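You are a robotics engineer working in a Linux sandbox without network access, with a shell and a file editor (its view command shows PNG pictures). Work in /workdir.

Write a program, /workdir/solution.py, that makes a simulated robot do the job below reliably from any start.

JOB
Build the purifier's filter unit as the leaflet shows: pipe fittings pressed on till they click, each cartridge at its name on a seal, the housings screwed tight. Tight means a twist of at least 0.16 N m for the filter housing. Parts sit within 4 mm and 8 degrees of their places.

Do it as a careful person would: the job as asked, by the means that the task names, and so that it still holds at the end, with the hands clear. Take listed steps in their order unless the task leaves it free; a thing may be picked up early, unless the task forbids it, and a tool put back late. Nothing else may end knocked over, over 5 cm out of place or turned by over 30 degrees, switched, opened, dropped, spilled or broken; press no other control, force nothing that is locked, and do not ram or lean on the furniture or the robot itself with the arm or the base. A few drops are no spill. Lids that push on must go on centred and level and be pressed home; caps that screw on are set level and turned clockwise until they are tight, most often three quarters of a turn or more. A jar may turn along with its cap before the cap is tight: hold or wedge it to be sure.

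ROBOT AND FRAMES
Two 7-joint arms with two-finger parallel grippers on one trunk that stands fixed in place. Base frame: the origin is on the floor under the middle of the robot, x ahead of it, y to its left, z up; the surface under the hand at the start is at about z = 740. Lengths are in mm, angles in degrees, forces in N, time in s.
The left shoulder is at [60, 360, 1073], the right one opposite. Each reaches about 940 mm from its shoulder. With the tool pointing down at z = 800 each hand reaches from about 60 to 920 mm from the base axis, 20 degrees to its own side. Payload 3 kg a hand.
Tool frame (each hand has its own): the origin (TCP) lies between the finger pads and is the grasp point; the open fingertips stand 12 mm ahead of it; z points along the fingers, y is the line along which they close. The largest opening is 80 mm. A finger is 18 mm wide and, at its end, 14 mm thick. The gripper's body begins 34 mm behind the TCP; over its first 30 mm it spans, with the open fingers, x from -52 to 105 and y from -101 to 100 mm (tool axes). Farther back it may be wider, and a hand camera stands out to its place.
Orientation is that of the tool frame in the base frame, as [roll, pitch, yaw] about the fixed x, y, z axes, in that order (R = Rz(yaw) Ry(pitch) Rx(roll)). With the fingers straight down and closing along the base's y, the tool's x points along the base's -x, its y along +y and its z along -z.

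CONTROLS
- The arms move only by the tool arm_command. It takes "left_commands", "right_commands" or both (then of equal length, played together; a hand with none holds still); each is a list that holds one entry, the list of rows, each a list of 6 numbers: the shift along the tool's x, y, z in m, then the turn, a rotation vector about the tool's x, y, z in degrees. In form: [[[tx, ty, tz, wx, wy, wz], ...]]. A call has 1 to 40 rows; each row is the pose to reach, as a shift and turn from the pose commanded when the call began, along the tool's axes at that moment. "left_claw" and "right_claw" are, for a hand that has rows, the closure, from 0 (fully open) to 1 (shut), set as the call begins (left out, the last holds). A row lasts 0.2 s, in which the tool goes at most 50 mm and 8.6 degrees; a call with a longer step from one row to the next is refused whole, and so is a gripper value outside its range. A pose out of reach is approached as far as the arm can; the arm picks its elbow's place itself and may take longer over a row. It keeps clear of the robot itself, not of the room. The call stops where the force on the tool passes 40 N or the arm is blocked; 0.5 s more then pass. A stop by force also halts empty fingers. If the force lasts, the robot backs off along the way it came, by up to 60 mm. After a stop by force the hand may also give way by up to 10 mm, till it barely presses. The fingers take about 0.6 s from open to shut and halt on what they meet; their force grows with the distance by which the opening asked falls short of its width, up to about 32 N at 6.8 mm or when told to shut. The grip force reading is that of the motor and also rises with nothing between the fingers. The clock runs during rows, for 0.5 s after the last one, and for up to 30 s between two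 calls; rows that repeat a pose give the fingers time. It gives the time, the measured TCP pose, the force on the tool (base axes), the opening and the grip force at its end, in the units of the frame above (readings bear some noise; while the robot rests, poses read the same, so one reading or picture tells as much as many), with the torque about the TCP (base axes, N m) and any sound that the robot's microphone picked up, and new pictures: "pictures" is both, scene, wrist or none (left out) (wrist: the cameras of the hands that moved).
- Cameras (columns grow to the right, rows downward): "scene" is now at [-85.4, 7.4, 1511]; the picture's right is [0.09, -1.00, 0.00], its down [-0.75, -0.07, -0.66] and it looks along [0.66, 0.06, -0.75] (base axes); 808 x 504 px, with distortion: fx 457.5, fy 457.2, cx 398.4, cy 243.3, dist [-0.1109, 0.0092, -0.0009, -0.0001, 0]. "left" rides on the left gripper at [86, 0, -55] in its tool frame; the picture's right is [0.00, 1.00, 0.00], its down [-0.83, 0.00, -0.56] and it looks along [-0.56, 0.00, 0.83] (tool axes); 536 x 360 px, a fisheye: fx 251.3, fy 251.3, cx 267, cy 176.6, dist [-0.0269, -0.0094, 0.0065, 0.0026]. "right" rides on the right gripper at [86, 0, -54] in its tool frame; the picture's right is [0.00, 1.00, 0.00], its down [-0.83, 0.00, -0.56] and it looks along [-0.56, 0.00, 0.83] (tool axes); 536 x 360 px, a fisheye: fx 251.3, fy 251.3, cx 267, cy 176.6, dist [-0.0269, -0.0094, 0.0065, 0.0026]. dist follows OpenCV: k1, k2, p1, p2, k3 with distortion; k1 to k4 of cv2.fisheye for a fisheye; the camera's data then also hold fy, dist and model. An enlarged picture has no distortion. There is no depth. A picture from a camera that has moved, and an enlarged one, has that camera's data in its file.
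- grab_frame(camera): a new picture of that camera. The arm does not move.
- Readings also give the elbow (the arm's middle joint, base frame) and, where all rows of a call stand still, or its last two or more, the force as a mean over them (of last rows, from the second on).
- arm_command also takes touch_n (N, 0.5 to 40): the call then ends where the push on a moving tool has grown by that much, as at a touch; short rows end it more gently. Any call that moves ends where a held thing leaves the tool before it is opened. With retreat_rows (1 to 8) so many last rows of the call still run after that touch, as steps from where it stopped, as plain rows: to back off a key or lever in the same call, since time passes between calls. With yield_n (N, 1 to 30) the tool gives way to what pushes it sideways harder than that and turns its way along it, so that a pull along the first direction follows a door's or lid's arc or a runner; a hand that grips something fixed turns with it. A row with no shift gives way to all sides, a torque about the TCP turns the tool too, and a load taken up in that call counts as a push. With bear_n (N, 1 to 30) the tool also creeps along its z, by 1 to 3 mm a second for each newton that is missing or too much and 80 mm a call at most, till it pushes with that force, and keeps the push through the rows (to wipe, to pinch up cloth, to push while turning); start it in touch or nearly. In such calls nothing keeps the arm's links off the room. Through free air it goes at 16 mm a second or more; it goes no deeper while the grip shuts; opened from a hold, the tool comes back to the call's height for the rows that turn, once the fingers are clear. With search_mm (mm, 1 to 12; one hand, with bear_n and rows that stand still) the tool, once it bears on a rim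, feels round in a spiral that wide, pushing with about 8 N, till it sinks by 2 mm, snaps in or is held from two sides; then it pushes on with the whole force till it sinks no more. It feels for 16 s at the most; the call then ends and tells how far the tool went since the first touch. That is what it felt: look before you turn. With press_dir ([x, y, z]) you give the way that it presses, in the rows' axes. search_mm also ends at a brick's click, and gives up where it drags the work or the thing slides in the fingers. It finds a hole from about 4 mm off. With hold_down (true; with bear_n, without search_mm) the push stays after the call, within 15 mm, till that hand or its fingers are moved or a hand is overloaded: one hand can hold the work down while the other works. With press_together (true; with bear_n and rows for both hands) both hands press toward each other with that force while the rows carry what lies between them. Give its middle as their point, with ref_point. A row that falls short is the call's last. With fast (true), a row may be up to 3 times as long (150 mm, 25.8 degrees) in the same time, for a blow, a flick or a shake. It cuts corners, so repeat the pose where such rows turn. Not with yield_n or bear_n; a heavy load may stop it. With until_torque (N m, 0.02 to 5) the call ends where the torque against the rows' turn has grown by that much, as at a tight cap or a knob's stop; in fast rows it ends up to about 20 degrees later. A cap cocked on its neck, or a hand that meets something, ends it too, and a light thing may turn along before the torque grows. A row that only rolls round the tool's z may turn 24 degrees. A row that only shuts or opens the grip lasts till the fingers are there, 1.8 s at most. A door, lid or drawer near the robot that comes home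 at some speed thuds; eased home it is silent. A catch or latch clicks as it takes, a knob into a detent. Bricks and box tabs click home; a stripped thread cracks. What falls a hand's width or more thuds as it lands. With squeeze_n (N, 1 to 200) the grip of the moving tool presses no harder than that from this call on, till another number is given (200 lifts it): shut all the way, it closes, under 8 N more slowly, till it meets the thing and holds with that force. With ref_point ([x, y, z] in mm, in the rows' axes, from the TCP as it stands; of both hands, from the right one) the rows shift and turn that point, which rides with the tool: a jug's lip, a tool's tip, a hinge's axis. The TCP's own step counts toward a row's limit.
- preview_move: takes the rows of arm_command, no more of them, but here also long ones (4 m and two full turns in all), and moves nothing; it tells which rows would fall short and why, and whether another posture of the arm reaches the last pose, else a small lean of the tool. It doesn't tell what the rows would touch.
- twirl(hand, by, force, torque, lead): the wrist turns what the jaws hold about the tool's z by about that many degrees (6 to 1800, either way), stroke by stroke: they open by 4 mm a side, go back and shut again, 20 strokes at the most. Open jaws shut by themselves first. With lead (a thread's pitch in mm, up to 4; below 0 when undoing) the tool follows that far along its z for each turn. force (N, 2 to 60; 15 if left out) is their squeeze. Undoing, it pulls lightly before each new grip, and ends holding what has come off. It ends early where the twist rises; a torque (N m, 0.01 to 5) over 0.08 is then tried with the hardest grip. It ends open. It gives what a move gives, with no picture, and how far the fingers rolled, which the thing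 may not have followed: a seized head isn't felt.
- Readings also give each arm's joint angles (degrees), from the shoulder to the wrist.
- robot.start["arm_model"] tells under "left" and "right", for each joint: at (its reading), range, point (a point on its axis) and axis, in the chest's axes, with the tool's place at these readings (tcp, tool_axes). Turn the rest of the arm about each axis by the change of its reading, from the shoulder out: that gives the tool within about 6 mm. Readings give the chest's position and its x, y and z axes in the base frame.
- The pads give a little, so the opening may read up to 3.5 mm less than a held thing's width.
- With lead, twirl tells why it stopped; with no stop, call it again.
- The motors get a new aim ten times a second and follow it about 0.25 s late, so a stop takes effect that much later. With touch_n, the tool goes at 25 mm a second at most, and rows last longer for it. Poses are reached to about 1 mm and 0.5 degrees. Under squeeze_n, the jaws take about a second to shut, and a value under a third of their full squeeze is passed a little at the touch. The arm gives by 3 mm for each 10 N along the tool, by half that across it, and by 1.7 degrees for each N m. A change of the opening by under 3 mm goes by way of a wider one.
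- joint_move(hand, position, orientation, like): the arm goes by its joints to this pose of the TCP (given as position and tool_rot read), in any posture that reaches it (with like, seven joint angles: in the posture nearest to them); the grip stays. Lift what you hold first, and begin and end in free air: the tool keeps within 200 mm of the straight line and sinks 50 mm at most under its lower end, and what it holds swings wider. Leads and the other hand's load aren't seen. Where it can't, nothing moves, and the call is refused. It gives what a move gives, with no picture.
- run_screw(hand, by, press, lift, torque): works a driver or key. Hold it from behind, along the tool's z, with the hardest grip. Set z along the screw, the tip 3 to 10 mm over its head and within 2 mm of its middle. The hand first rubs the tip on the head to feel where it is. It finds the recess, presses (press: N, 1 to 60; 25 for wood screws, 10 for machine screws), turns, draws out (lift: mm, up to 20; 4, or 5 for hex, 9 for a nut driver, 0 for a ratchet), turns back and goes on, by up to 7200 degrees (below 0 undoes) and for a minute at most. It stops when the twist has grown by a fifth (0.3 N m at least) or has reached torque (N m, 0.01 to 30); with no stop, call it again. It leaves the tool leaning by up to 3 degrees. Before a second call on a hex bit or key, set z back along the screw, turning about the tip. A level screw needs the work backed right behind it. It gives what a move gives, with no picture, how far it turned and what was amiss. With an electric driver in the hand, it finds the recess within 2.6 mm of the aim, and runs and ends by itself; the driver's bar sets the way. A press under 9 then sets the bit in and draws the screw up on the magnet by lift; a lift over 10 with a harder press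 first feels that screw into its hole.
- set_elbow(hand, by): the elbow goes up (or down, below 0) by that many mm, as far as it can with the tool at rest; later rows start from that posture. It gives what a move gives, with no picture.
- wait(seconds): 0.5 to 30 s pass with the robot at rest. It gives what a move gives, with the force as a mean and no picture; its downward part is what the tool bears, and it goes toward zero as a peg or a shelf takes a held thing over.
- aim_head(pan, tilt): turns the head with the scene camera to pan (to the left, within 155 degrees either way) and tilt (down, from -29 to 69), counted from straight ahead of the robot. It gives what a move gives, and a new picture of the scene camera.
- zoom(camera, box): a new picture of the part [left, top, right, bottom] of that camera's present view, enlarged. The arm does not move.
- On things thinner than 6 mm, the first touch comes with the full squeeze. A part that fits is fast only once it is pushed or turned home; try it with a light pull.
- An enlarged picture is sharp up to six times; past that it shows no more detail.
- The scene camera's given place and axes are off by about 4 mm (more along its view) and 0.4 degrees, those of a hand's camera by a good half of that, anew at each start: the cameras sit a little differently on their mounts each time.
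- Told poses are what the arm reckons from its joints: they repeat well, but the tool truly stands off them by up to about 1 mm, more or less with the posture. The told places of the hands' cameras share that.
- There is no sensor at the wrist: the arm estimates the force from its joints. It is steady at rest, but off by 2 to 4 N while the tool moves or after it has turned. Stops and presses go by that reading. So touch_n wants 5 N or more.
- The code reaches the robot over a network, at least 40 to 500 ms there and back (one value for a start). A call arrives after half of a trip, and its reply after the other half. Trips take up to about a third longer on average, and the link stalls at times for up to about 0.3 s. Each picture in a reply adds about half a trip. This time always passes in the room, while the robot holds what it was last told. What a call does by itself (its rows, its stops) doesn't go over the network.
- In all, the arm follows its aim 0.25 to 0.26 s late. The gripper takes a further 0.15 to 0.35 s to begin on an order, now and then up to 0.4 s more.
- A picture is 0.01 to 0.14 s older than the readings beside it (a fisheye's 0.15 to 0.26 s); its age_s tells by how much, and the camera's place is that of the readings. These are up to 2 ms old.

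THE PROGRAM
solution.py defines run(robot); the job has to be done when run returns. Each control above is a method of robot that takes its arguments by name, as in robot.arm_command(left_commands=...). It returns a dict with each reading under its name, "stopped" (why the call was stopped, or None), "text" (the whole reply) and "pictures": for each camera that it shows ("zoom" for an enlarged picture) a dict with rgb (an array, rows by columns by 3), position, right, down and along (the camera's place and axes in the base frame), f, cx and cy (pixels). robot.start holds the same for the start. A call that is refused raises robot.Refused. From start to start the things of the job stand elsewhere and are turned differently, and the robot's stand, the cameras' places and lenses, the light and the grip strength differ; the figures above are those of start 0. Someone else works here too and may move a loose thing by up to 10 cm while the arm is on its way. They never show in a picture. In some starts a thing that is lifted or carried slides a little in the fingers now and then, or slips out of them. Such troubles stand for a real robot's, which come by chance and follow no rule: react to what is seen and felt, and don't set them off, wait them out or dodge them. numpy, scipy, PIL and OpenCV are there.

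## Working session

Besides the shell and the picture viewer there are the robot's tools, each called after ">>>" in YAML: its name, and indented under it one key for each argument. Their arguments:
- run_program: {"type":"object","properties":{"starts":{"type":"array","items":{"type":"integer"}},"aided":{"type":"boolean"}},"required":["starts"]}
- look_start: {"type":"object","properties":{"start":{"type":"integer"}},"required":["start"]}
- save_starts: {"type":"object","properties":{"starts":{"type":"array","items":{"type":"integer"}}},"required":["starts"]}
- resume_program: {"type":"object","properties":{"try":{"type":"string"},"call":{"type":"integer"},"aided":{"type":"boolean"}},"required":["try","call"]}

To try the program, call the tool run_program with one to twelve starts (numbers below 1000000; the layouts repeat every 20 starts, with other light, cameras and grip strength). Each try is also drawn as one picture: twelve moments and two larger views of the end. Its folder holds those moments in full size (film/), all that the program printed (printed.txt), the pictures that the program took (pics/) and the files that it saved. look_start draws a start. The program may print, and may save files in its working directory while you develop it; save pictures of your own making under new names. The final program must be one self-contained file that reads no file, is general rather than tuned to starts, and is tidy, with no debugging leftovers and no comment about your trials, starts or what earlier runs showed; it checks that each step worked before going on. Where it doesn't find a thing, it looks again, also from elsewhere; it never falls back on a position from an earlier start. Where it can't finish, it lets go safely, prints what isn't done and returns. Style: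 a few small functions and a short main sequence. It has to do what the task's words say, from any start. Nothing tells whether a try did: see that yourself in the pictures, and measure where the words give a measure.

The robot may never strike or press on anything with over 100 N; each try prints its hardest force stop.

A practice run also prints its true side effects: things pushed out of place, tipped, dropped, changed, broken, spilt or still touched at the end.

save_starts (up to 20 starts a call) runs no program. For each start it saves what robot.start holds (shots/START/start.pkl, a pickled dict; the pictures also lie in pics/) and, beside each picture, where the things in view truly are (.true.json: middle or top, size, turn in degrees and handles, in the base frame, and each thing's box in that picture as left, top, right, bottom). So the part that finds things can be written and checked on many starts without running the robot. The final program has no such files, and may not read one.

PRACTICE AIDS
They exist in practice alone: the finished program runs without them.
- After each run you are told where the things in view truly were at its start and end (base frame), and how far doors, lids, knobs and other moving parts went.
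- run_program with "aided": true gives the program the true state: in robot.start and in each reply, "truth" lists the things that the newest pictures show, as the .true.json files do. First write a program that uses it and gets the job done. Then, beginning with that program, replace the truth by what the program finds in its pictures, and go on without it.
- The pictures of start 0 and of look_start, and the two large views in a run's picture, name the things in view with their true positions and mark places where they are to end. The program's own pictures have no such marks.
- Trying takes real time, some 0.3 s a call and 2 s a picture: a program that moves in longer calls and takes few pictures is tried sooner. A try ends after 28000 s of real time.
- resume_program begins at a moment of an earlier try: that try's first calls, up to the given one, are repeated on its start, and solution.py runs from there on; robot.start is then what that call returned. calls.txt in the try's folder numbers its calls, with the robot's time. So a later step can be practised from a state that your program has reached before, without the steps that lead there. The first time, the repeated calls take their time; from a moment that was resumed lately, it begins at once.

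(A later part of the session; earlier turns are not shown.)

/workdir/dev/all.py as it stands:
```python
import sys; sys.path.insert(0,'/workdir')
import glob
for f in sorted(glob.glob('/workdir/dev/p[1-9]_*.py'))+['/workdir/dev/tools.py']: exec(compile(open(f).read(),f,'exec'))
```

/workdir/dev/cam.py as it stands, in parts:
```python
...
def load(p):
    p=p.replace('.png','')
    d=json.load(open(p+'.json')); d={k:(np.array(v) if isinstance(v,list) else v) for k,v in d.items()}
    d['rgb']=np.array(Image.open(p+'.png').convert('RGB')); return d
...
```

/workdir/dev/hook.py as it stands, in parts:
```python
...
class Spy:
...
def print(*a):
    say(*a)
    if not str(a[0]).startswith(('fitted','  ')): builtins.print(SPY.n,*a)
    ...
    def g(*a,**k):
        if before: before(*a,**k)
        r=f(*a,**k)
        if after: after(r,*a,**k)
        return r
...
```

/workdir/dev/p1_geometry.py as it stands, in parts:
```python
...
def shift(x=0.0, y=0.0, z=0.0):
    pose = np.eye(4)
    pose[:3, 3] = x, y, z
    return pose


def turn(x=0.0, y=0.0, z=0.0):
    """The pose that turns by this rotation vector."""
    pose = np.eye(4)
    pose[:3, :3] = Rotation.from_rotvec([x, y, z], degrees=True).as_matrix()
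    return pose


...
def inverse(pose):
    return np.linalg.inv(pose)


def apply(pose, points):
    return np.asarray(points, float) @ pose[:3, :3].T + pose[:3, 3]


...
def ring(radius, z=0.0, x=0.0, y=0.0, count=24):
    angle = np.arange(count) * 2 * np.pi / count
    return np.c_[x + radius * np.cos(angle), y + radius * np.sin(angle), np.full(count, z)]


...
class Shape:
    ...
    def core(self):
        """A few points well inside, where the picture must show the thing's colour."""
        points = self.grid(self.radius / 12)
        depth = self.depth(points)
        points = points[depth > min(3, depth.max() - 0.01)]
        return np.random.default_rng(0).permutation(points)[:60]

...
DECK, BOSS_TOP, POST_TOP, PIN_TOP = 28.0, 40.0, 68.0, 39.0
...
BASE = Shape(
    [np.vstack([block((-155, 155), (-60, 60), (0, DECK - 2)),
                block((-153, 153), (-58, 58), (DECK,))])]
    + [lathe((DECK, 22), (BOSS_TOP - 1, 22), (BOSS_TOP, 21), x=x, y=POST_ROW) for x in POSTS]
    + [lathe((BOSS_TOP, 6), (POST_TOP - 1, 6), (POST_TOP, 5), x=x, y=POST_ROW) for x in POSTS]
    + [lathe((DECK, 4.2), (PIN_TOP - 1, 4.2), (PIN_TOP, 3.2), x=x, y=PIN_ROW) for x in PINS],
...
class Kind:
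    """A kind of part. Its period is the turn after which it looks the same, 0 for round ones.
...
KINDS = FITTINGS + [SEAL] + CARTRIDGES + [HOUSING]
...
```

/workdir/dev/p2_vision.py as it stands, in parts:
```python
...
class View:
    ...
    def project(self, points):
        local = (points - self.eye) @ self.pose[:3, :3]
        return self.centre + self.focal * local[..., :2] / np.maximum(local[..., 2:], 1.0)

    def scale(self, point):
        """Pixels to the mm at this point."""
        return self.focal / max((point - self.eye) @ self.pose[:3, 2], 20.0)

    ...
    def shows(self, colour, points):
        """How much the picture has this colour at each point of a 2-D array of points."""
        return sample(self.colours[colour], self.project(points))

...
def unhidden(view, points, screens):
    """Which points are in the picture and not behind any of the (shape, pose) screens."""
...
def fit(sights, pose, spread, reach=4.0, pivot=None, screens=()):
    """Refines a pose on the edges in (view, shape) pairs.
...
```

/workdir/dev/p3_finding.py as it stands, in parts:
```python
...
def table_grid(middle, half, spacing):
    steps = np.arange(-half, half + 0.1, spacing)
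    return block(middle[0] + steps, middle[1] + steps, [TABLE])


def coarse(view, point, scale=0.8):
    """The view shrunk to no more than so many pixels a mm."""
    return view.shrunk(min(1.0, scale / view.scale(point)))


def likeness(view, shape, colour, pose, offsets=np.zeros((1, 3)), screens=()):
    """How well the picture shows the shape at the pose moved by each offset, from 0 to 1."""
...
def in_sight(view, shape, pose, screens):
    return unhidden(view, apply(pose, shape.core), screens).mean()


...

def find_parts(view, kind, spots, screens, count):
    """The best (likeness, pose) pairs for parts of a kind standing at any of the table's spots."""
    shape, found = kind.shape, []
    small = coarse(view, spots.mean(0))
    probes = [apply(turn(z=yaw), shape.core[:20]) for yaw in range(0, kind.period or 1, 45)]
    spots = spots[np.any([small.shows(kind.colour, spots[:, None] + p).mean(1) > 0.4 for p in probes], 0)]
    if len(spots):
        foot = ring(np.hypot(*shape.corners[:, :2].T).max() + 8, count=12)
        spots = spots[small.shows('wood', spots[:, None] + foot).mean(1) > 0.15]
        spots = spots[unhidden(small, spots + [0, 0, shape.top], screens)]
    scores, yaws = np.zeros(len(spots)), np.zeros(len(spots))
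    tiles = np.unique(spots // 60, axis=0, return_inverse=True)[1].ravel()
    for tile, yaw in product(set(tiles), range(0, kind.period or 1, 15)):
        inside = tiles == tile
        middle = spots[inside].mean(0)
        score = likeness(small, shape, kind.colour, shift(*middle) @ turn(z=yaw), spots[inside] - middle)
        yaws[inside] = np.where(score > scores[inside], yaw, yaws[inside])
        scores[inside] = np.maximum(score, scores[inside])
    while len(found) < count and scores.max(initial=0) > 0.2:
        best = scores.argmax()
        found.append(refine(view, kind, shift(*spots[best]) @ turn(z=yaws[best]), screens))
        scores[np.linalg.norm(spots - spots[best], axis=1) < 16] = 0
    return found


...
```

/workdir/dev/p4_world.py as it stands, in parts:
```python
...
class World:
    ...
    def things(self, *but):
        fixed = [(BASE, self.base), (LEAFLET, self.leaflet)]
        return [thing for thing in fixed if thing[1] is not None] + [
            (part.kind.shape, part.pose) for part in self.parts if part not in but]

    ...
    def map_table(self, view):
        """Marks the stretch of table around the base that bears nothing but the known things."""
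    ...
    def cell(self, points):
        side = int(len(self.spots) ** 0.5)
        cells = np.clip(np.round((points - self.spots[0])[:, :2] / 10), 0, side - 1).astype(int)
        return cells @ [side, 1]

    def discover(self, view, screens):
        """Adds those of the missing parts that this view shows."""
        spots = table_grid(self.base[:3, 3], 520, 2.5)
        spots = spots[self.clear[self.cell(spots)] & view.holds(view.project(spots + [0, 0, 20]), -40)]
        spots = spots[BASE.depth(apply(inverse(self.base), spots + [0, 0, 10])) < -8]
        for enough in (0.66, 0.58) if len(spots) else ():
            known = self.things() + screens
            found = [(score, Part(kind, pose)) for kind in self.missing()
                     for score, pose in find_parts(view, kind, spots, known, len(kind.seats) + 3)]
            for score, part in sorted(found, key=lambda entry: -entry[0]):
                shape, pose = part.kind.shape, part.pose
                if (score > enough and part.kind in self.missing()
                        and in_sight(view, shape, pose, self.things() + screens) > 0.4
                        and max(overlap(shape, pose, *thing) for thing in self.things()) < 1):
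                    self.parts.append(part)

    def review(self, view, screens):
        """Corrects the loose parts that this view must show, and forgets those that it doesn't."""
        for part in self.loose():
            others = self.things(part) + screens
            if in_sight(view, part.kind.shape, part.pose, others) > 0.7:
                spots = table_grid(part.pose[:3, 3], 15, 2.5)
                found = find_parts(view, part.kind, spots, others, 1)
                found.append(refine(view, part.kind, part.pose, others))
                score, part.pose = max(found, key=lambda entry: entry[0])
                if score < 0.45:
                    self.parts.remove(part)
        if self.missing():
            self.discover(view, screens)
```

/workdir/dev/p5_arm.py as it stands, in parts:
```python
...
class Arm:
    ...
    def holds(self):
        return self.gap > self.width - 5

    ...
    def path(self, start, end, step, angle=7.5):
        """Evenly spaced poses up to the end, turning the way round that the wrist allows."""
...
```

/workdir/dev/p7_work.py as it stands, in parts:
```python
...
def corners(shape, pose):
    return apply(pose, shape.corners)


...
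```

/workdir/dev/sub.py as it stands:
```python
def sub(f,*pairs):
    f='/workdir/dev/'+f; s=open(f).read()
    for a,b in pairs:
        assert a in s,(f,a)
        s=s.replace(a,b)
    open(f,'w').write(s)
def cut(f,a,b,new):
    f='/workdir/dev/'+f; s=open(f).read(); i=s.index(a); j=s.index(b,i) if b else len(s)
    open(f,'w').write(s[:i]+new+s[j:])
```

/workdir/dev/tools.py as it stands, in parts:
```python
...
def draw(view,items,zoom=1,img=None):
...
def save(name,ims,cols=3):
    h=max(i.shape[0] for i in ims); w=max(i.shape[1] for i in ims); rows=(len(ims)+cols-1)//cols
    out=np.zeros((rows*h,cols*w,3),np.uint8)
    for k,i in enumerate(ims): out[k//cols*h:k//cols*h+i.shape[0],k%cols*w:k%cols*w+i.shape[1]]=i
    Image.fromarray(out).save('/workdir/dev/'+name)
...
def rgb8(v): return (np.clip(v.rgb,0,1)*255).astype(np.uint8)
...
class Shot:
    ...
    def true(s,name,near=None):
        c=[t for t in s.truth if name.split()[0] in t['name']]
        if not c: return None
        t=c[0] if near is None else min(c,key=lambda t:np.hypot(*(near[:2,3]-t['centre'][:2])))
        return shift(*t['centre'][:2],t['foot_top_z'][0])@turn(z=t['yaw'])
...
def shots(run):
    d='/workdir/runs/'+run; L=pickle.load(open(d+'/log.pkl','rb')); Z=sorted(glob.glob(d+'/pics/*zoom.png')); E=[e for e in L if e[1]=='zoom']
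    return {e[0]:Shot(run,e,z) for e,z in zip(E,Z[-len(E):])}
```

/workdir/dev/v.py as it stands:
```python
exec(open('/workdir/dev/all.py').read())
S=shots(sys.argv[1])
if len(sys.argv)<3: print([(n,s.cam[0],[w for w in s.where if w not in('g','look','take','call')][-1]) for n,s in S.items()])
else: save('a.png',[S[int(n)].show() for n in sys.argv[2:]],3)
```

View /workdir/dev/a.png

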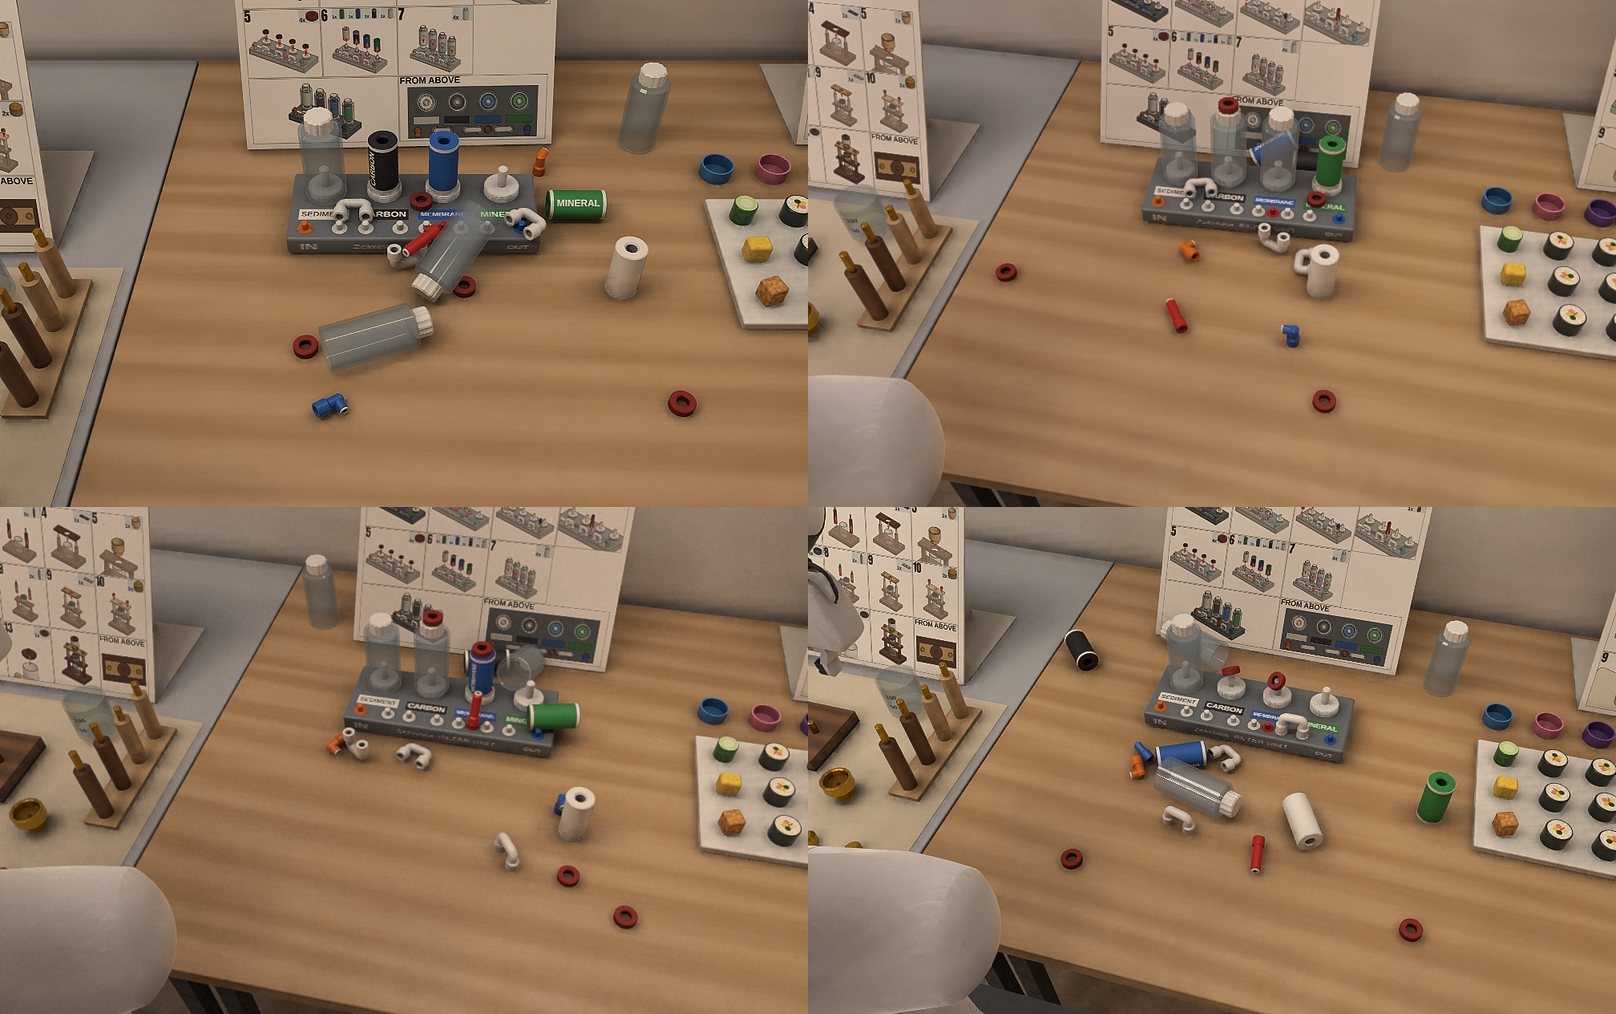

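```bash
cd /workdir/dev
cat > t23.py <<'E'
exec(open('/workdir/dev/all.py').read())
for run in sys.argv[1:]:
    L=pickle.load(open('/workdir/runs/'+run+'/log.pkl','rb')); last={}; tools=[]; print(run)
    for n,name,kw,r,st in L:
        if name=='arm_command':
            for h in ('left','right'): tools.append((n,np.array(r[h+'_position'])))
        for t in r.get('truth',[]) if name=='zoom' else []:
            k=t.get('id') or t['name']
            if n<20 and 'shown' not in globals(): print(t); shown=1
            c=np.array(t['centre'])
            prev=last.setdefault(k,[])
            if not any(np.linalg.norm(c-p)<6 for _,p in prev):
                near=min([np.linalg.norm((p-c)) for m,p in tools[-80:]] or [999])
                if n>14 and near>70 and c[2]<805: print('  ',n,k,c,t.get('tilt'),'near',round(near))
                prev.append((n,c))
E
python3 t23.py 012_start20 012_start23 012_start29 012_start38 011_start0 011_start1 011_start3 011_start18 2>&1 | cut -c1-400
```

```text
012_start20
{'name': 'filter base', 'centre': [683.0, 13.0, 774.0], 'size': [310.0, 120.0, 68.0], 'yaw': -90.0, 'tilt': 0, 'foot_top_z': [740.0, 808.0]}
   375 link pipe [635. -59. 785.] 0 near 75
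   469 carbon cartridge [572. 210. 758.] 90 near 102
012_start23
   387 link pipe [638.  28. 785.] 0 near 75
   387 link pipe [620.  99. 785.] 0 near 76
012_start29
   199 link pipe [638. 116. 785.] 0 near 74
   199 link pipe [651. -31. 785.] 0 near 86
012_start38
011_start0
011_start1
011_start3
011_start18
```

```bash
cd /workdir/dev; cat > t23.py <<'E'
exec(open('/workdir/dev/all.py').read())
for run in sys.argv[1:]:
    L=pickle.load(open('/workdir/runs/'+run+'/log.pkl','rb')); last={}; print(run)
    try: goals=[np.array(g.split(),float) for g in re.findall(r'-> \[([^\]]*)\]',open('/workdir/runs/'+run+'/dev.txt').read())]
    except Exception: goals=[]
    for n,name,kw,r,st in L:
        for t in r.get('truth',[]) if name=='zoom' else []:
            k=t['name']; c=np.array(t['centre']); prev=last.setdefault(k,[])
            if abs(t['foot_top_z'][0]-740)<2 and not any(np.linalg.norm(c-p)<6 for _,p in prev):
                if n>14 and not any(np.linalg.norm(c[:2]-g[:2])<5 for g in goals): print('  ',n,k,c,t.get('tilt'),t['yaw'])
                prev.append((n,c))
E
python3 t23.py 012_start20 012_start23 012_start29 012_start38 011_start0 011_start1 011_start3 011_start18 013_start4{0,2,6,7} 2>&1 | cut -c1-400
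```

```text
012_start20
012_start23
   118 filter base [716.  41. 774.] 0 -80.0
   387 filter base [679.  38. 774.] 0 -76.0
012_start29
012_start38
   487 filter housing [379.  62. 800.] 0 121.0
   510 filter housing [400. -89. 800.] 0 91.0
011_start0
   104 filter housing [ 419. -141.  800.] 0 -69.0
   125 filter housing [421.  21. 800.] 0 -179.0
011_start1
   82 sediment cartridge [530.  60. 776.] 0 134.0
   128 mineral cartridge [451. 219. 776.] 0 -172.0
011_start3
   35 membrane cartridge [389.  43. 776.] 0 -112.0
   57 sediment cartridge [420. 229. 776.] 0 -121.0
   79 link pipe [ 499. -120.  757.] 0 -90.0
   100 link pipe [ 390. -119.  757.] 0 90.0
   115 filter base [723.  43. 774.] 0 -82.0
   136 filter housing [ 410. -260.  800.] 0 -129.0
   148 filter base [713.  44. 774.] 0 -81.0
   239 mineral cartridge [ 459. -100.  776.] 0 32.0
   260 filter housing [339. 148. 800.] 0 -112.0
011_start18
   80 link pipe [370. 162. 757.] 0 -90.0
013_start40
   95 rubber seal [567. -47. 745.] 0 41.0
   95 link pipe [415.   8. 757.] 0 20.0
   97 filter housing [479.  51. 766.] 90 -160.0
   185 link pipe [606.  20. 757.] 180 106.0
013_start42
   297 membrane cartridge [804. 104. 773.] 119 21.0
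   297 link pipe [623.  78. 757.] 180 65.0
013_start46
   167 link pipe [586. 271. 757.] 180 -141.0
013_start47
   92 link pipe [446. 229. 757.] 0 -107.0
```

```bash
cd /workdir/dev; cat > t24.py <<'E'
exec(open('/workdir/dev/all.py').read())
for run in sys.argv[1:]:
    L=pickle.load(open('/workdir/runs/'+run+'/log.pkl','rb')); s=int(run.split('start')[1])%20
    f=glob.glob('/workdir/shots/%d/pics/*scene*.true.json'%s)
    if not f: print(run,'no shot'); continue
    T=json.load(open(f[0])); T=T if isinstance(T,list) else T.get('things',T)
    for n,name,kw,r,st in L:
        if n<16 and name=='zoom':
            for t in r.get('truth',[]):
                d=min([np.linalg.norm(np.array(t['centre'])-u['centre']) for u in T if u['name']==t['name']] or [-1])
                if d>4: print(run,n,t['name'],t['centre'],round(d))
E
python3 t24.py 012_start20 012_start23 012_start29 012_start38 011_start0 011_start1 011_start3 011_start18 013_start4{0,2,6,7} 2>&1 | cut -c1-200 | head -30; python3 v.py 013_start40 | tail -c 600
```

```text
(169, 's', 'overview'), (172, 'r', 'close_in'), (176, 'r', 'close_in'), (185, 'r', '_run'), (187, 's', 'overview'), (191, 'l', 'close_in'), (195, 'l', 'close_in'), (204, 'l', '_run'), (206, 's', 'overview'), (209, 'r', 'close_in'), (212, 'r', 'close_in'), (221, 'r', '_run'), (224, 's', 'overview'), (228, 'r', 'close_in'), (236, 'r', 'close_in'), (240, 'r', 'close_in'), (248, 'r', '_run'), (250, 's', 'overview'), (252, 'l', '_run'), (254, 'l', '_run'), (256, 'l', '_run'), (258, 'l', '_run'), (261, 'r', '_run'), (263, 'r', '_run'), (265, 'r', '_run'), (267, 'r', '_run'), (269, 's', 'overview')]
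```

```bash
cd /workdir/dev; cat > t22.py <<'E'
exec(open('/workdir/dev/all.py').read())
ims=[]
for s in (40,42,47):
    S=shots('013_start%d'%s); N=sorted(S)[-9:-1]
    for n in (N[0],N[2],N[6]): im=rgb8(S[n].view).copy(); cv2.putText(im,'%d/%d'%(s,n),(5,20),0,.7,(255,255,0),2); ims.append(im)
print(ims[0].shape); save('a.png',ims,3)
E
python3 t22.py
```

```text
(536, 536, 3)
```

View /workdir/dev/a.png

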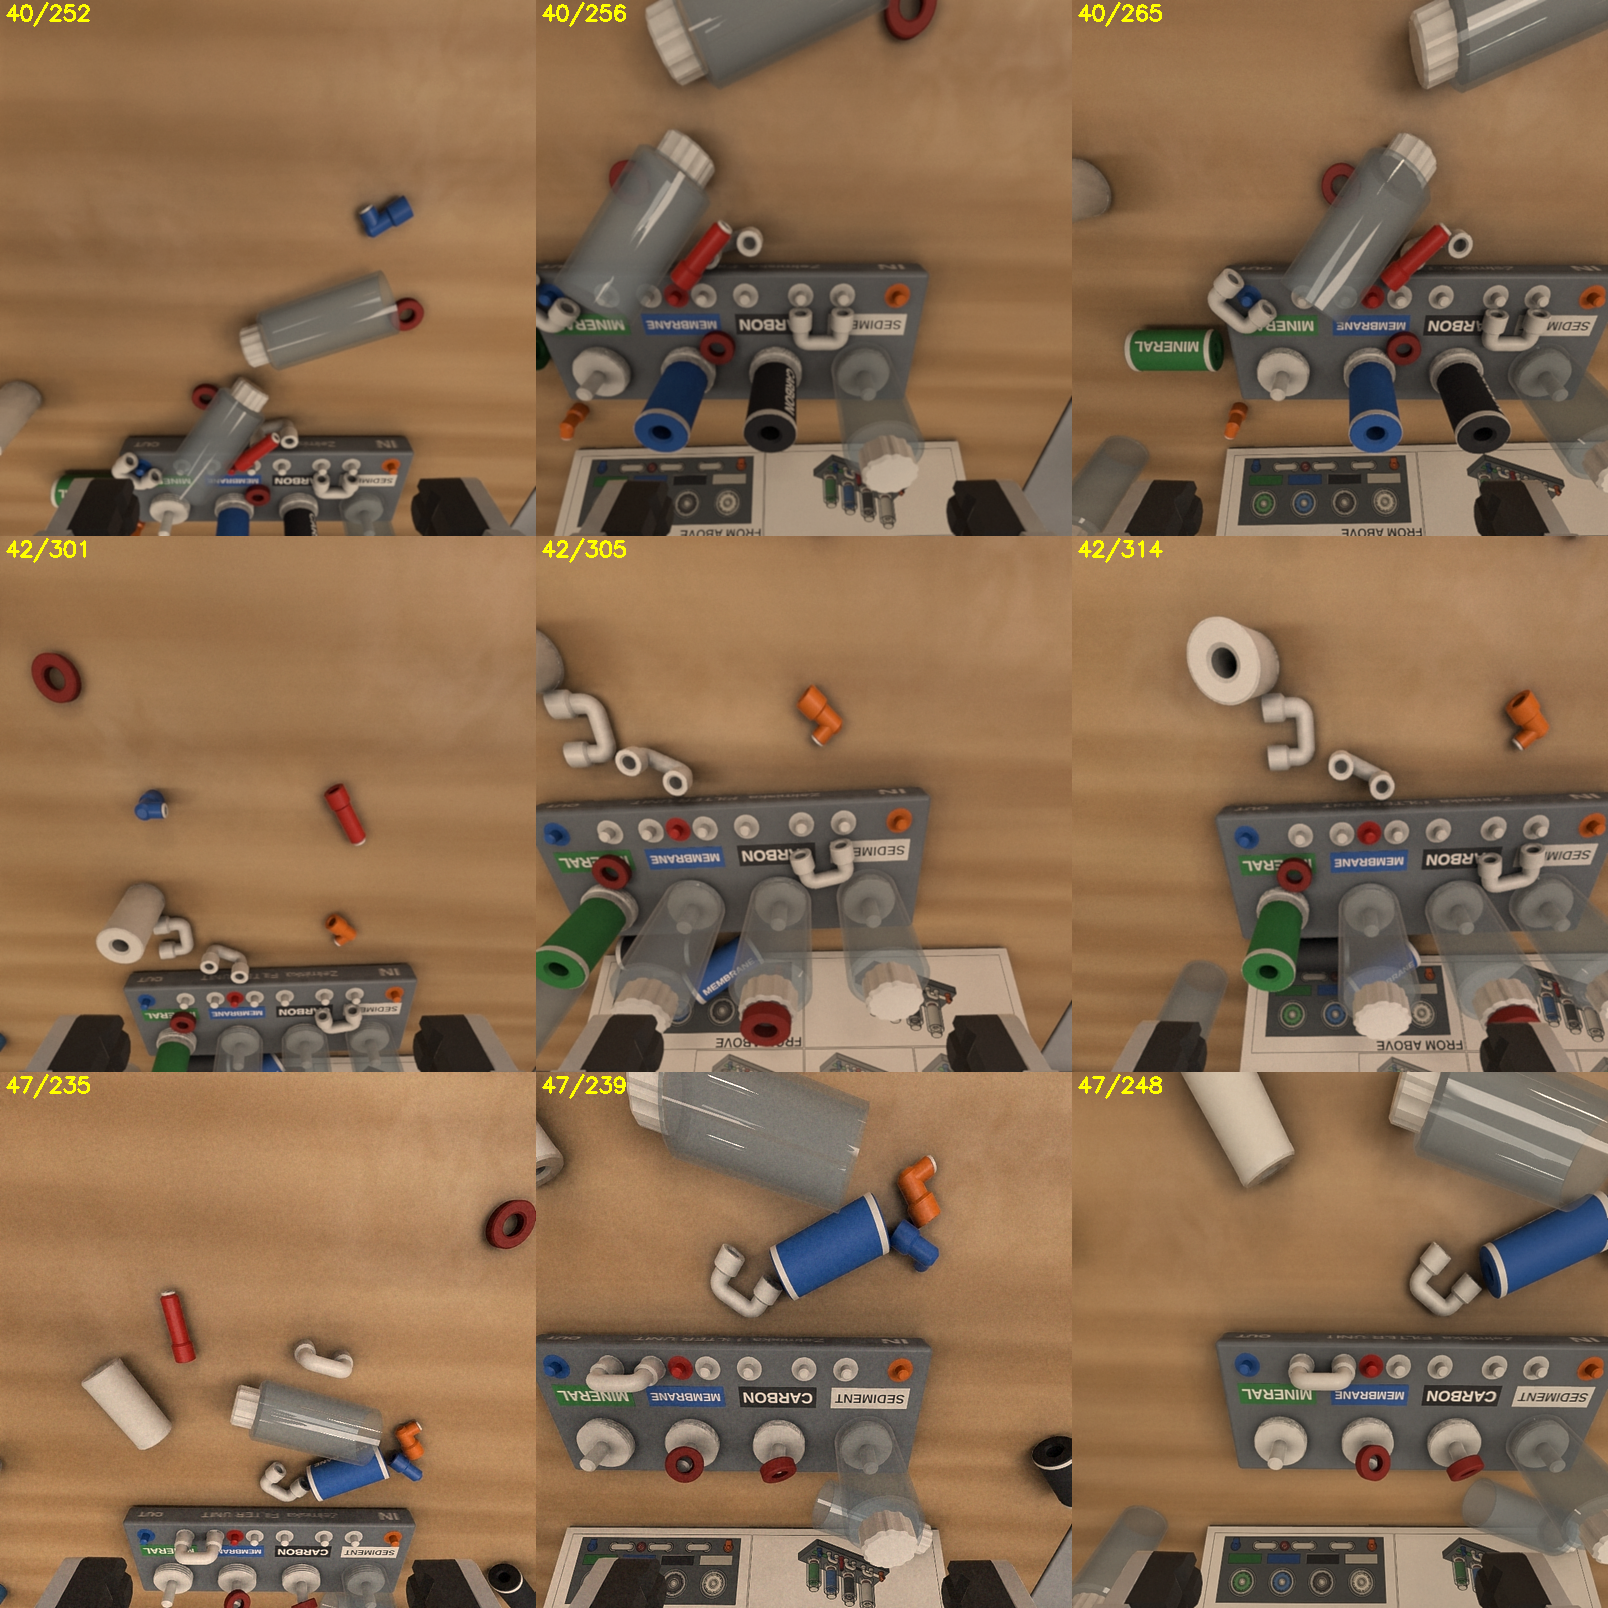

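```bash
cd /workdir/dev
cat > /tmp/e.py <<'E'
import sys; sys.path.insert(0,'/workdir/dev')
from sub import *
cut('p3_finding.py','def find_parts',None,'''def scan(views, kind, attitudes, spots, screens=(), detail=0.8):
    """For each spot, the likeness and the pose of the attitude that suits the pictures best."""
    scores, poses = np.zeros(len(spots)), np.zeros((len(spots), 4, 4))
    tiles = np.unique((spots - spots[:1]) // 60, axis=0, return_inverse=True)[1].ravel()
    for tile in set(tiles):
        inside = np.flatnonzero(tiles == tile)
        middle = spots[inside].mean(0)
        small = [coarse(view, spots.mean(0), detail) for view in views]
        for pose in (shift(*middle) @ attitude for attitude in attitudes):
            score = np.mean([likeness(view, kind.shape, kind.colour, pose, spots[inside] - middle, screens)
                             for view in small], 0)
            better = inside[score > scores[inside]]
            poses[better] = pose
            poses[better, :3, 3] += spots[better] - middle
            scores[inside] = np.maximum(score, scores[inside])
    return scores, poses


def peaks(scores, poses, spots, count, spacing=16):
    """The poses with the best scores, one for each neighbourhood."""
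    found, scores = [], scores.copy()
    while len(found) < count and scores.max(initial=0) > 0.2:
        found.append(poses[scores.argmax()])
        scores[np.linalg.norm(spots - spots[scores.argmax()], axis=1) < spacing] = 0
    return found


def refine(views, kind, pose, screens, spread=None):
    """Fits a part near this pose, as a standing one unless a spread is given.

    Returns its likeness and its pose.
    """
    shape, spread = kind.shape, spread or [4, 4, 0, 0, 0, 12 if kind.period else 0]
    pose = fit([(view, shape) for view in views], pose, spread, 3, apply(pose, shape.centre), screens)[0]
    scores = [likeness(coarse(view, pose[:3, 3]), shape, kind.colour, pose, screens=screens)[0]
              * min(1.0, in_sight(view, shape, pose, screens) / 0.5) for view in views]
    return np.mean(scores), pose


def find_standing(view, kind, spots, screens, count):
    """The best (likeness, pose) pairs for parts of a kind standing at any of the table's spots."""
    shape, small = kind.shape, coarse(view, spots.mean(0))
    probes = [apply(turn(z=yaw), shape.core[:20]) for yaw in range(0, kind.period or 1, 45)]
    spots = spots[np.any([small.shows(kind.colour, spots[:, None] + p).mean(1) > 0.4 for p in probes], 0)]
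    if len(spots):
        foot = ring(np.hypot(*shape.corners[:, :2].T).max() + 8, count=12)
        spots = spots[small.shows('wood', spots[:, None] + foot).mean(1) > 0.15]
        spots = spots[unhidden(small, spots + [0, 0, shape.top], screens)]
    attitudes = [turn(z=yaw) for yaw in range(0, kind.period or 1, 15)]
    return [refine([view], kind, pose, screens)
            for pose in peaks(*scan([view], kind, attitudes, spots), spots, count)]


def coloured(views, kind, spots):
    """Those of the spots that have enough of the kind's colour around them in the pictures."""
    probes = np.random.default_rng(0).normal(0, kind.shape.radius / 5, (24, 3))
    shares = [view.shows(kind.colour, spots[:, None] + probes).mean(1) for view in views]
    return spots[np.median(shares, 0) > 0.2]


def guess_fallen(view, kind, spots, screens):
    """The best (likeness, pose) pairs for a part that rests in any way on the table's spots."""
    shape = kind.shape
    spots = coloured([view], kind, spots + [0, 0, 20])
    spots = spots[unhidden(view, spots + [0, 0, 15], screens)]
    attitudes = [turn(z=yaw) @ turn(x=lean) @ shift(*-shape.centre)
                 for lean in (0, 93, 180) + (-93,) * (kind.period == 360)
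                 for yaw in range(0, 360 if lean % 180 else kind.period or 1, 12)]
    found = peaks(*scan([view], kind, attitudes, spots, detail=22 / shape.radius), spots, 8)
    return [refine([view], kind, pose, screens, [5, 5, 10, 10, 10, 10]) for pose in found]


def find_fallen(views, kind, spots, screens):
    """The likeness and pose of a part in any attitude, with its middle at one of the spots."""
    shape = kind.shape
    attitudes = [turn(z=yaw) @ turn(x=lean) @ turn(z=spin - yaw) @ shift(*-shape.centre)
                 for lean in range(0, 181, 18)
                 for yaw in np.linspace(0, 360, 1 + round(19 * np.sin(np.radians(lean))), endpoint=False)
                 for spin in range(0, kind.period or 1, 30)]
    spots = coloured(views, kind, spots)
    found = peaks(*scan(views, kind, attitudes, spots, screens, 16 / shape.radius), spots, 8, 3)
    for _ in range(2):
        fits = [refine(views, kind, pose, screens, [5, 5, 5, 12, 12, 12]) for pose in found]
        found = [pose for _, pose in fits]
    return max(fits, key=lambda entry: entry[0], default=(0.0, None))
''')
sub('p4_world.py',('find_parts','find_standing'),('refine(view, part.kind','refine([view], part.kind'))
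E
python3 /tmp/e.py
cat > t25.py <<'E'
exec(open('/workdir/dev/all.py').read())
run='013_start'+sys.argv[1]; S=shots(run); N=sorted(S)[-9:]; ims=[]
for n in [N[i] for i in map(int,sys.argv[2].split(','))]:
    s=S[n]; w=s.world; v=s.view; w.map_table(S[N[-1]].view); items=[]
    for kind in KINDS:
        miss=len(kind.seats)-sum(p.kind is kind for p in w.parts)
        if not miss: continue
        t=time.time(); spots=table_grid(w.base[:3,3],450,max(2.5,kind.shape.radius/12)); spots=spots[v.holds(v.project(spots+[0,0,20]))&(spots[:,0]>300)&(spots[:,0]<900)&(abs(spots[:,1]-w.base[1,3])<330)]
        F=sorted(guess_fallen(v,kind,spots,w.things()+s.screens),key=lambda e:-e[0])
        T=[np.array(q['centre']) for q in S[N[-1]].truth+s.truth if kind.name.split()[0] in q['name']]
        out=[]
        for k,(sc,P) in enumerate(F):
            c=apply(P,kind.shape.centre); d=min([np.linalg.norm(v.project(c)-v.project(q))/v.scale(q) for q in T],default=-1)
            out.append('%.2f%s'%(sc,'*' if 0<=d<10 else ''))
            if k<miss+1: items.append((kind.shape,P,'%s %.2f'%(kind.name[:3],sc)))
        print(n,kind.name,miss,out,'%.1fs'%(time.time()-t),flush=True)
    ims.append(draw(v,items))
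save(sys.argv[3],ims,2)
E
python3 t25.py 40 8,2 a.png & python3 t25.py 47 8,2 b.png > o1.txt; wait; cat o1.txt
```

```text
269 link pipe 3 ['0.53', '0.48*', '0.40', '0.32', '0.00*', '0.00*', '0.00', '0.00'] 13.0s
269 blue elbow 1 ['0.72', '0.56', '0.42', '0.36', '0.30', '0.29', '0.00', '0.00'] 2.8s
269 restrictor 1 ['0.70', '0.40', '0.34', '0.34', '0.00', '0.00', '0.00', '0.00'] 1.1s
269 seal 3 ['0.95*', '0.94*', '0.81*', '0.38', '0.17', '0.07', '0.00*'] 1.2s
269 carbon cartridge 1 ['0.66*', '0.57*', '0.40', '0.35', '0.32', '0.23', '0.21', '0.07'] 1.2s
269 membrane cartridge 1 ['0.83*', '0.70', '0.49', '0.41', '0.38', '0.37', '0.35', '0.11'] 1.1s
269 mineral cartridge 1 ['0.77*', '0.45*', '0.27', '0.24', '0.19', '0.19'] 0.7s
269 housing 3 ['0.76*', '0.59', '0.59*', '0.56', '0.52', '0.49*', '0.31', '0.19'] 2.9s
256 link pipe 3 ['0.68', '0.59', '0.58', '0.40*', '0.30', '0.28', '0.00*', '0.00'] 9.2s
256 blue elbow 1 ['0.47', '0.46', '0.46', '0.37', '0.34', '0.28', '0.26', '0.00'] 2.1s
256 restrictor 1 ['0.79', '0.60', '0.50', '0.49', '0.30', '0.00', '0.00', '0.00'] 0.6s
256 seal 3 ['0.89*', '0.56', '0.48', '0.38', '0.17', '0.03', '0.00*'] 0.6s
256 carbon cartridge 1 ['0.60*', '0.42', '0.39', '0.35*', '0.33', '0.29', '0.05', '-0.03'] 0.8s
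256 membrane cartridge 1 ['0.51', '0.44*', '0.42', '0.42', '0.35', '0.23*', '0.22', '0.11'] 0.6s
256 mineral cartridge 1 [] 0.1s
256 housing 3 ['0.55', '0.52*', '0.24', '0.19', '0.16', '0.13', '0.09', '0.02'] 1.7s
253 link pipe 3 ['0.78*', '0.74*', '0.46', '0.37', '0.35', '0.10', '0.00*', '0.00'] 13.9s
253 orange elbow 1 ['0.65', '0.39', '0.23', '0.00', '0.00'] 1.0s
253 blue elbow 1 ['0.46', '0.43', '0.38', '0.36', '0.24', '0.21', '0.00', '0.00'] 2.1s
253 restrictor 1 ['0.77', '0.59', '0.42', '0.31', '0.29', '0.13', '0.11', '0.00'] 1.5s
253 seal 2 ['0.95*', '0.95*', '0.91*', '0.64', '0.63', '0.42', '0.38*', '0.00'] 1.3s
253 sediment cartridge 1 ['0.91*', '0.71', '0.49', '0.28', '0.21', '0.18', '0.00', '0.00'] 5.2s
253 carbon cartridge 1 ['0.87*', '0.78*', '0.52*', '0.28', '0.26', '0.25', '0.21'] 0.9s
253 membrane cartridge 1 ['0.66*', '0.41', '0.29', '0.25*', '0.20', '0.19'] 0.8s
253 mineral cartridge 1 ['0.91*', '0.54*', '0.46*', '0.30', '0.29', '0.28', '0.17'] 0.7s
253 housing 2 ['0.76*', '0.55', '0.27', '0.19', '0.17', '0.16', '0.13', '0.08'] 3.1s
239 link pipe 3 ['0.82', '0.79', '0.74*', '0.45', '0.27', '0.00*', '0.00', '0.00'] 8.9s
239 orange elbow 1 ['0.60', '0.23', '0.21', '0.00'] 0.9s
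239 blue elbow 1 ['0.73', '0.48', '0.43', '0.39', '0.26', '0.13', '0.00', '-0.00'] 1.6s
239 restrictor 1 ['0.76', '0.26', '0.15', '0.00', '0.00'] 0.6s
239 seal 2 ['0.87*', '0.71*', '0.26', '0.00'] 0.5s
239 sediment cartridge 1 ['0.35', '0.28', '0.23', '0.22', '0.20', '0.18', '0.17', '0.11'] 2.4s
239 carbon cartridge 1 ['0.61*', '0.44*', '0.22', '0.20'] 0.3s
239 membrane cartridge 1 ['0.87*', '0.48', '0.41', '0.28'] 0.4s
239 mineral cartridge 1 [] 0.1s
239 housing 2 ['0.51*', '0.33', '0.33', '0.19', '0.17', '0.14', '0.10', '0.07'] 1.7s
```

View /workdir/dev/a.png

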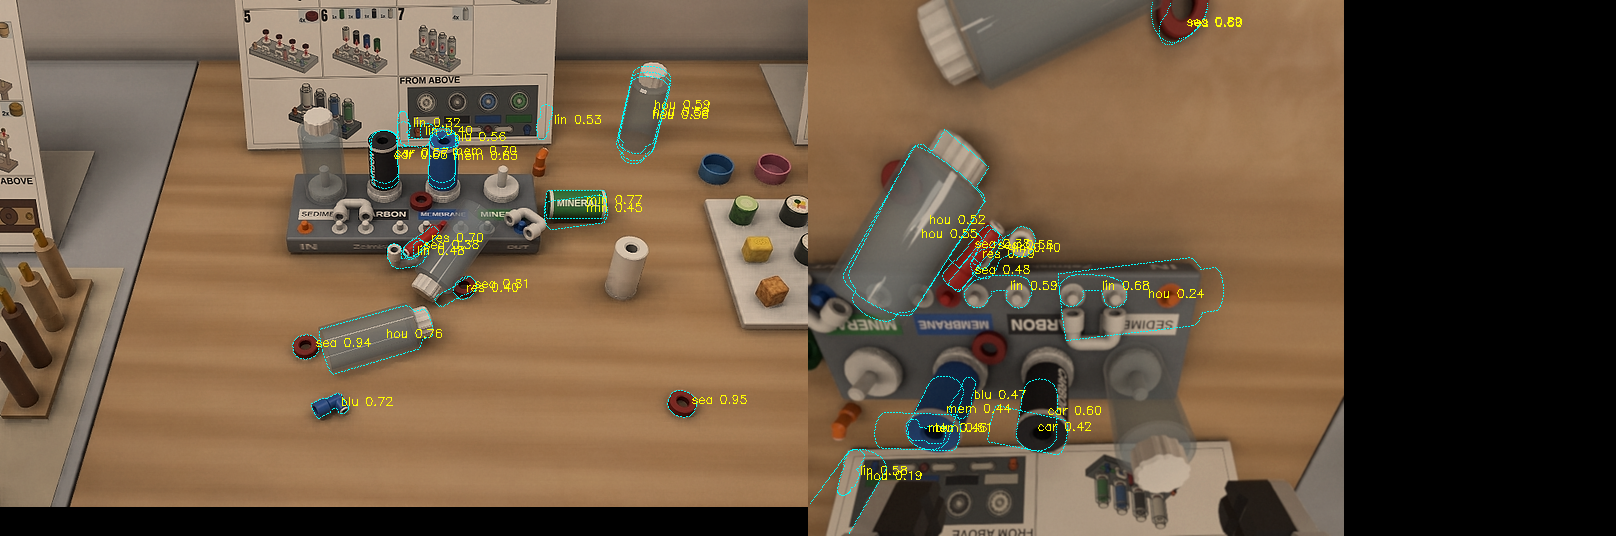

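View /workdir/dev/b.png

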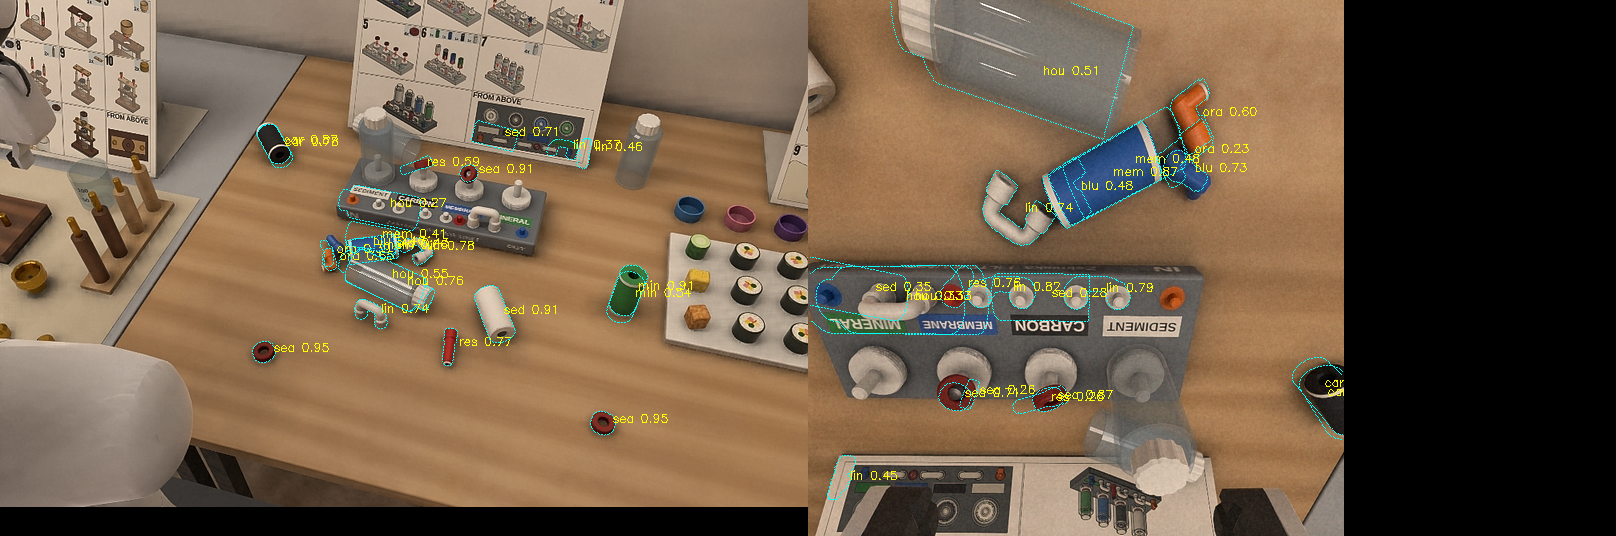

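```bash
cd /workdir/dev; cat > /tmp/e.py <<'E'
import sys; sys.path.insert(0,'/workdir/dev')
from sub import *
cut('p3_finding.py','def guess_fallen','def find_fallen','''def resting(shape, attitude):
    """The shape in this attitude with its middle over the origin and its lowest point level with it."""
    middle = apply(attitude, shape.centre)
    return shift(-middle[0], -middle[1], -apply(attitude, shape.corners)[:, 2].min()) @ attitude


def guess_fallen(view, kind, spots, screens):
    """The best (likeness, pose) pairs for a part that rests in any way on one of the spots."""
    shape, up = kind.shape, np.array([0, 0, kind.shape.high[1]])
    spots = coloured([view], kind, spots + up)
    spots = spots[unhidden(view, spots + up, screens)] - up
    attitudes = [resting(shape, turn(z=yaw) @ turn(x=lean))
                 for lean in (0, 93, 180) + (-93,) * (kind.period == 360)
                 for yaw in range(0, 360 if lean % 180 else kind.period or 1, 12)]
    found = peaks(*scan([view], kind, attitudes, spots, detail=22 / shape.radius), spots, 10)
    return [refine([view], kind, pose, screens, [5, 5, 5, 8, 8, 10]) for pose in found]


''')
sub('p4_world.py',('''    def discover(''','''    def ground(self, spacing):
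        """Spots where a part can have come to rest: on the table or on the base's deck."""
        spots = table_grid(self.base[:3, 3], 520, spacing)
        depth = BASE.depth(apply(inverse(self.base), spots + [0, 0, 10]))
        return np.vstack([spots[self.clear[self.cell(spots)] & (depth < 0)], spots[depth > -15] + [0, 0, DECK]])

    def discover('''))
E
python3 /tmp/e.py
sed -i 's/spots=table_grid(w.base\[:3,3\],450,max(2.5,kind.shape.radius\/12)); spots=spots\[.*$/spots=w.ground(max(2.5,kind.shape.radius\/12)); spots=spots[v.holds(v.project(spots))]/; s/w.map_table(S\[N\[-1\]\].view)/w.map_table(S[min(n for n in S if S[n].cam=="scene" and n>5)].view)/' t25.py
python3 t25.py 40 8,2 a.png & python3 t25.py 42 8,2 b.png > o1.txt; wait; cat o1.txt;  python3 -c "
from PIL import Image
a,b=Image.open('a.png'),Image.open('b.png'); c=Image.new('RGB',(1400,a.height*2)); c.paste(a,(0,0)); c.paste(b,(0,a.height)); c.save('a.png')"
```

```text
269 link pipe 3 ['0.77*', '0.70*', '0.45*', '0.45', '0.44', '0.39', '0.39', '0.37', '0.37', '0.11'] 20.1s
269 blue elbow 1 ['0.74', '0.53', '0.52', '0.46', '0.42', '0.40', '0.39', '0.29', '0.28', '0.27'] 4.8s
269 restrictor 1 ['0.73', '0.54', '0.48', '0.43', '0.39', '0.38', '0.37', '0.27', '0.17', '0.07'] 4.2s
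269 seal 3 ['0.94*', '0.91*', '0.79*', '0.65*', '0.54', '0.50*', '0.44', '0.42*', '0.26', '0.00*'] 3.5s
269 carbon cartridge 1 ['0.76*', '0.71*', '0.69*', '0.63*', '0.56', '0.48', '0.37', '0.35', '0.35', '0.33'] 3.3s
269 membrane cartridge 1 ['0.90*', '0.87*', '0.86*', '0.80*', '0.65', '0.50', '0.42', '0.39', '0.31', '0.11'] 3.1s
269 mineral cartridge 1 ['0.77*', '0.45*', '0.33', '0.27', '0.19', '0.19'] 2.2s
269 housing 3 ['0.85*', '0.59', '0.51*', '0.50', '0.49', '0.43', '0.42', '0.41', '0.34', '0.33'] 5.4s
256 link pipe 3 ['0.72*', '0.49', '0.48', '0.45', '0.45', '0.43', '0.42', '0.41*', '0.40', '0.38'] 11.5s
256 blue elbow 1 ['0.59', '0.56', '0.51', '0.51', '0.44', '0.43', '0.40', '0.40', '0.34', '0.28'] 5.0s
256 restrictor 1 ['0.77', '0.72', '0.53', '0.49', '0.32', '0.27', '0.22', '0.21', '0.19'] 2.9s
256 seal 3 ['0.91*', '0.61', '0.52', '0.52', '0.48', '0.32'] 3.2s
256 carbon cartridge 1 ['0.82*', '0.58*', '0.55*', '0.54*', '0.52*', '0.43', '0.39', '0.36', '0.35', '0.33'] 2.1s
256 membrane cartridge 1 ['0.91*', '0.67*', '0.57*', '0.48', '0.42', '0.42', '0.40', '0.39*', '0.39', '0.38'] 2.2s
256 mineral cartridge 1 [] 0.8s
256 housing 3 ['0.56', '0.55*', '0.52', '0.48', '0.41', '0.37', '0.37', '0.18', '0.18', '0.17'] 2.7s
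319 link pipe 3 ['0.84*', '0.71*', '0.48', '0.42', '0.41*', '0.41', '0.39', '0.35', '0.34', '0.23'] 21.3s
319 orange elbow 1 ['0.76', '0.40', '0.38', '0.24', '0.15'] 3.6s
319 blue elbow 1 ['0.78', '0.40', '0.34', '0.32', '0.29', '0.26'] 4.1s
319 restrictor 1 ['0.91', '0.79', '0.47', '0.36', '0.33', '0.32', '0.26', '0.20', '0.15', '0.02'] 3.8s
319 seal 2 ['0.94*', '0.90*', '0.69', '0.65', '0.47*', '0.43', '0.41', '0.00*', '0.00*'] 3.5s
319 carbon cartridge 1 ['0.71', '0.57', '0.45', '0.43', '0.42', '0.36', '0.35', '0.33'] 1.5s
319 membrane cartridge 1 [] 1.9s
319 mineral cartridge 1 ['0.70*', '0.70*', '0.66*', '0.56*', '0.48', '0.36', '0.35', '0.33', '0.17', '0.14'] 2.1s
319 housing 2 ['0.68*', '0.60', '0.57*', '0.56', '0.50', '0.48*', '0.43', '0.40', '0.33', '0.27'] 5.9s
305 link pipe 3 ['0.84*', '0.79*', '0.78*', '0.58', '0.55', '0.51', '0.51', '0.50', '0.48', '0.47'] 13.5s
305 orange elbow 1 ['0.75', '0.52', '0.31', '0.23'] 2.0s
305 blue elbow 1 ['0.46', '0.44', '0.43', '0.34', '0.31', '0.16', '0.12'] 3.3s
305 restrictor 1 ['0.42', '0.37', '0.31', '0.16'] 2.8s
305 seal 2 ['0.92*', '0.57*', '0.43'] 2.2s
305 carbon cartridge 1 [] 1.4s
305 membrane cartridge 1 ['0.42*', '0.32', '0.21*', '0.18'] 1.3s
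305 mineral cartridge 1 ['0.84*', '0.62', '0.53', '0.53*', '0.53', '0.53*', '0.50', '0.35', '0.22', '0.16*'] 2.0s
305 housing 2 ['0.58', '0.54*', '0.49', '0.44', '0.43', '0.41', '0.37', '0.37', '0.37', '0.35'] 1.9s
```

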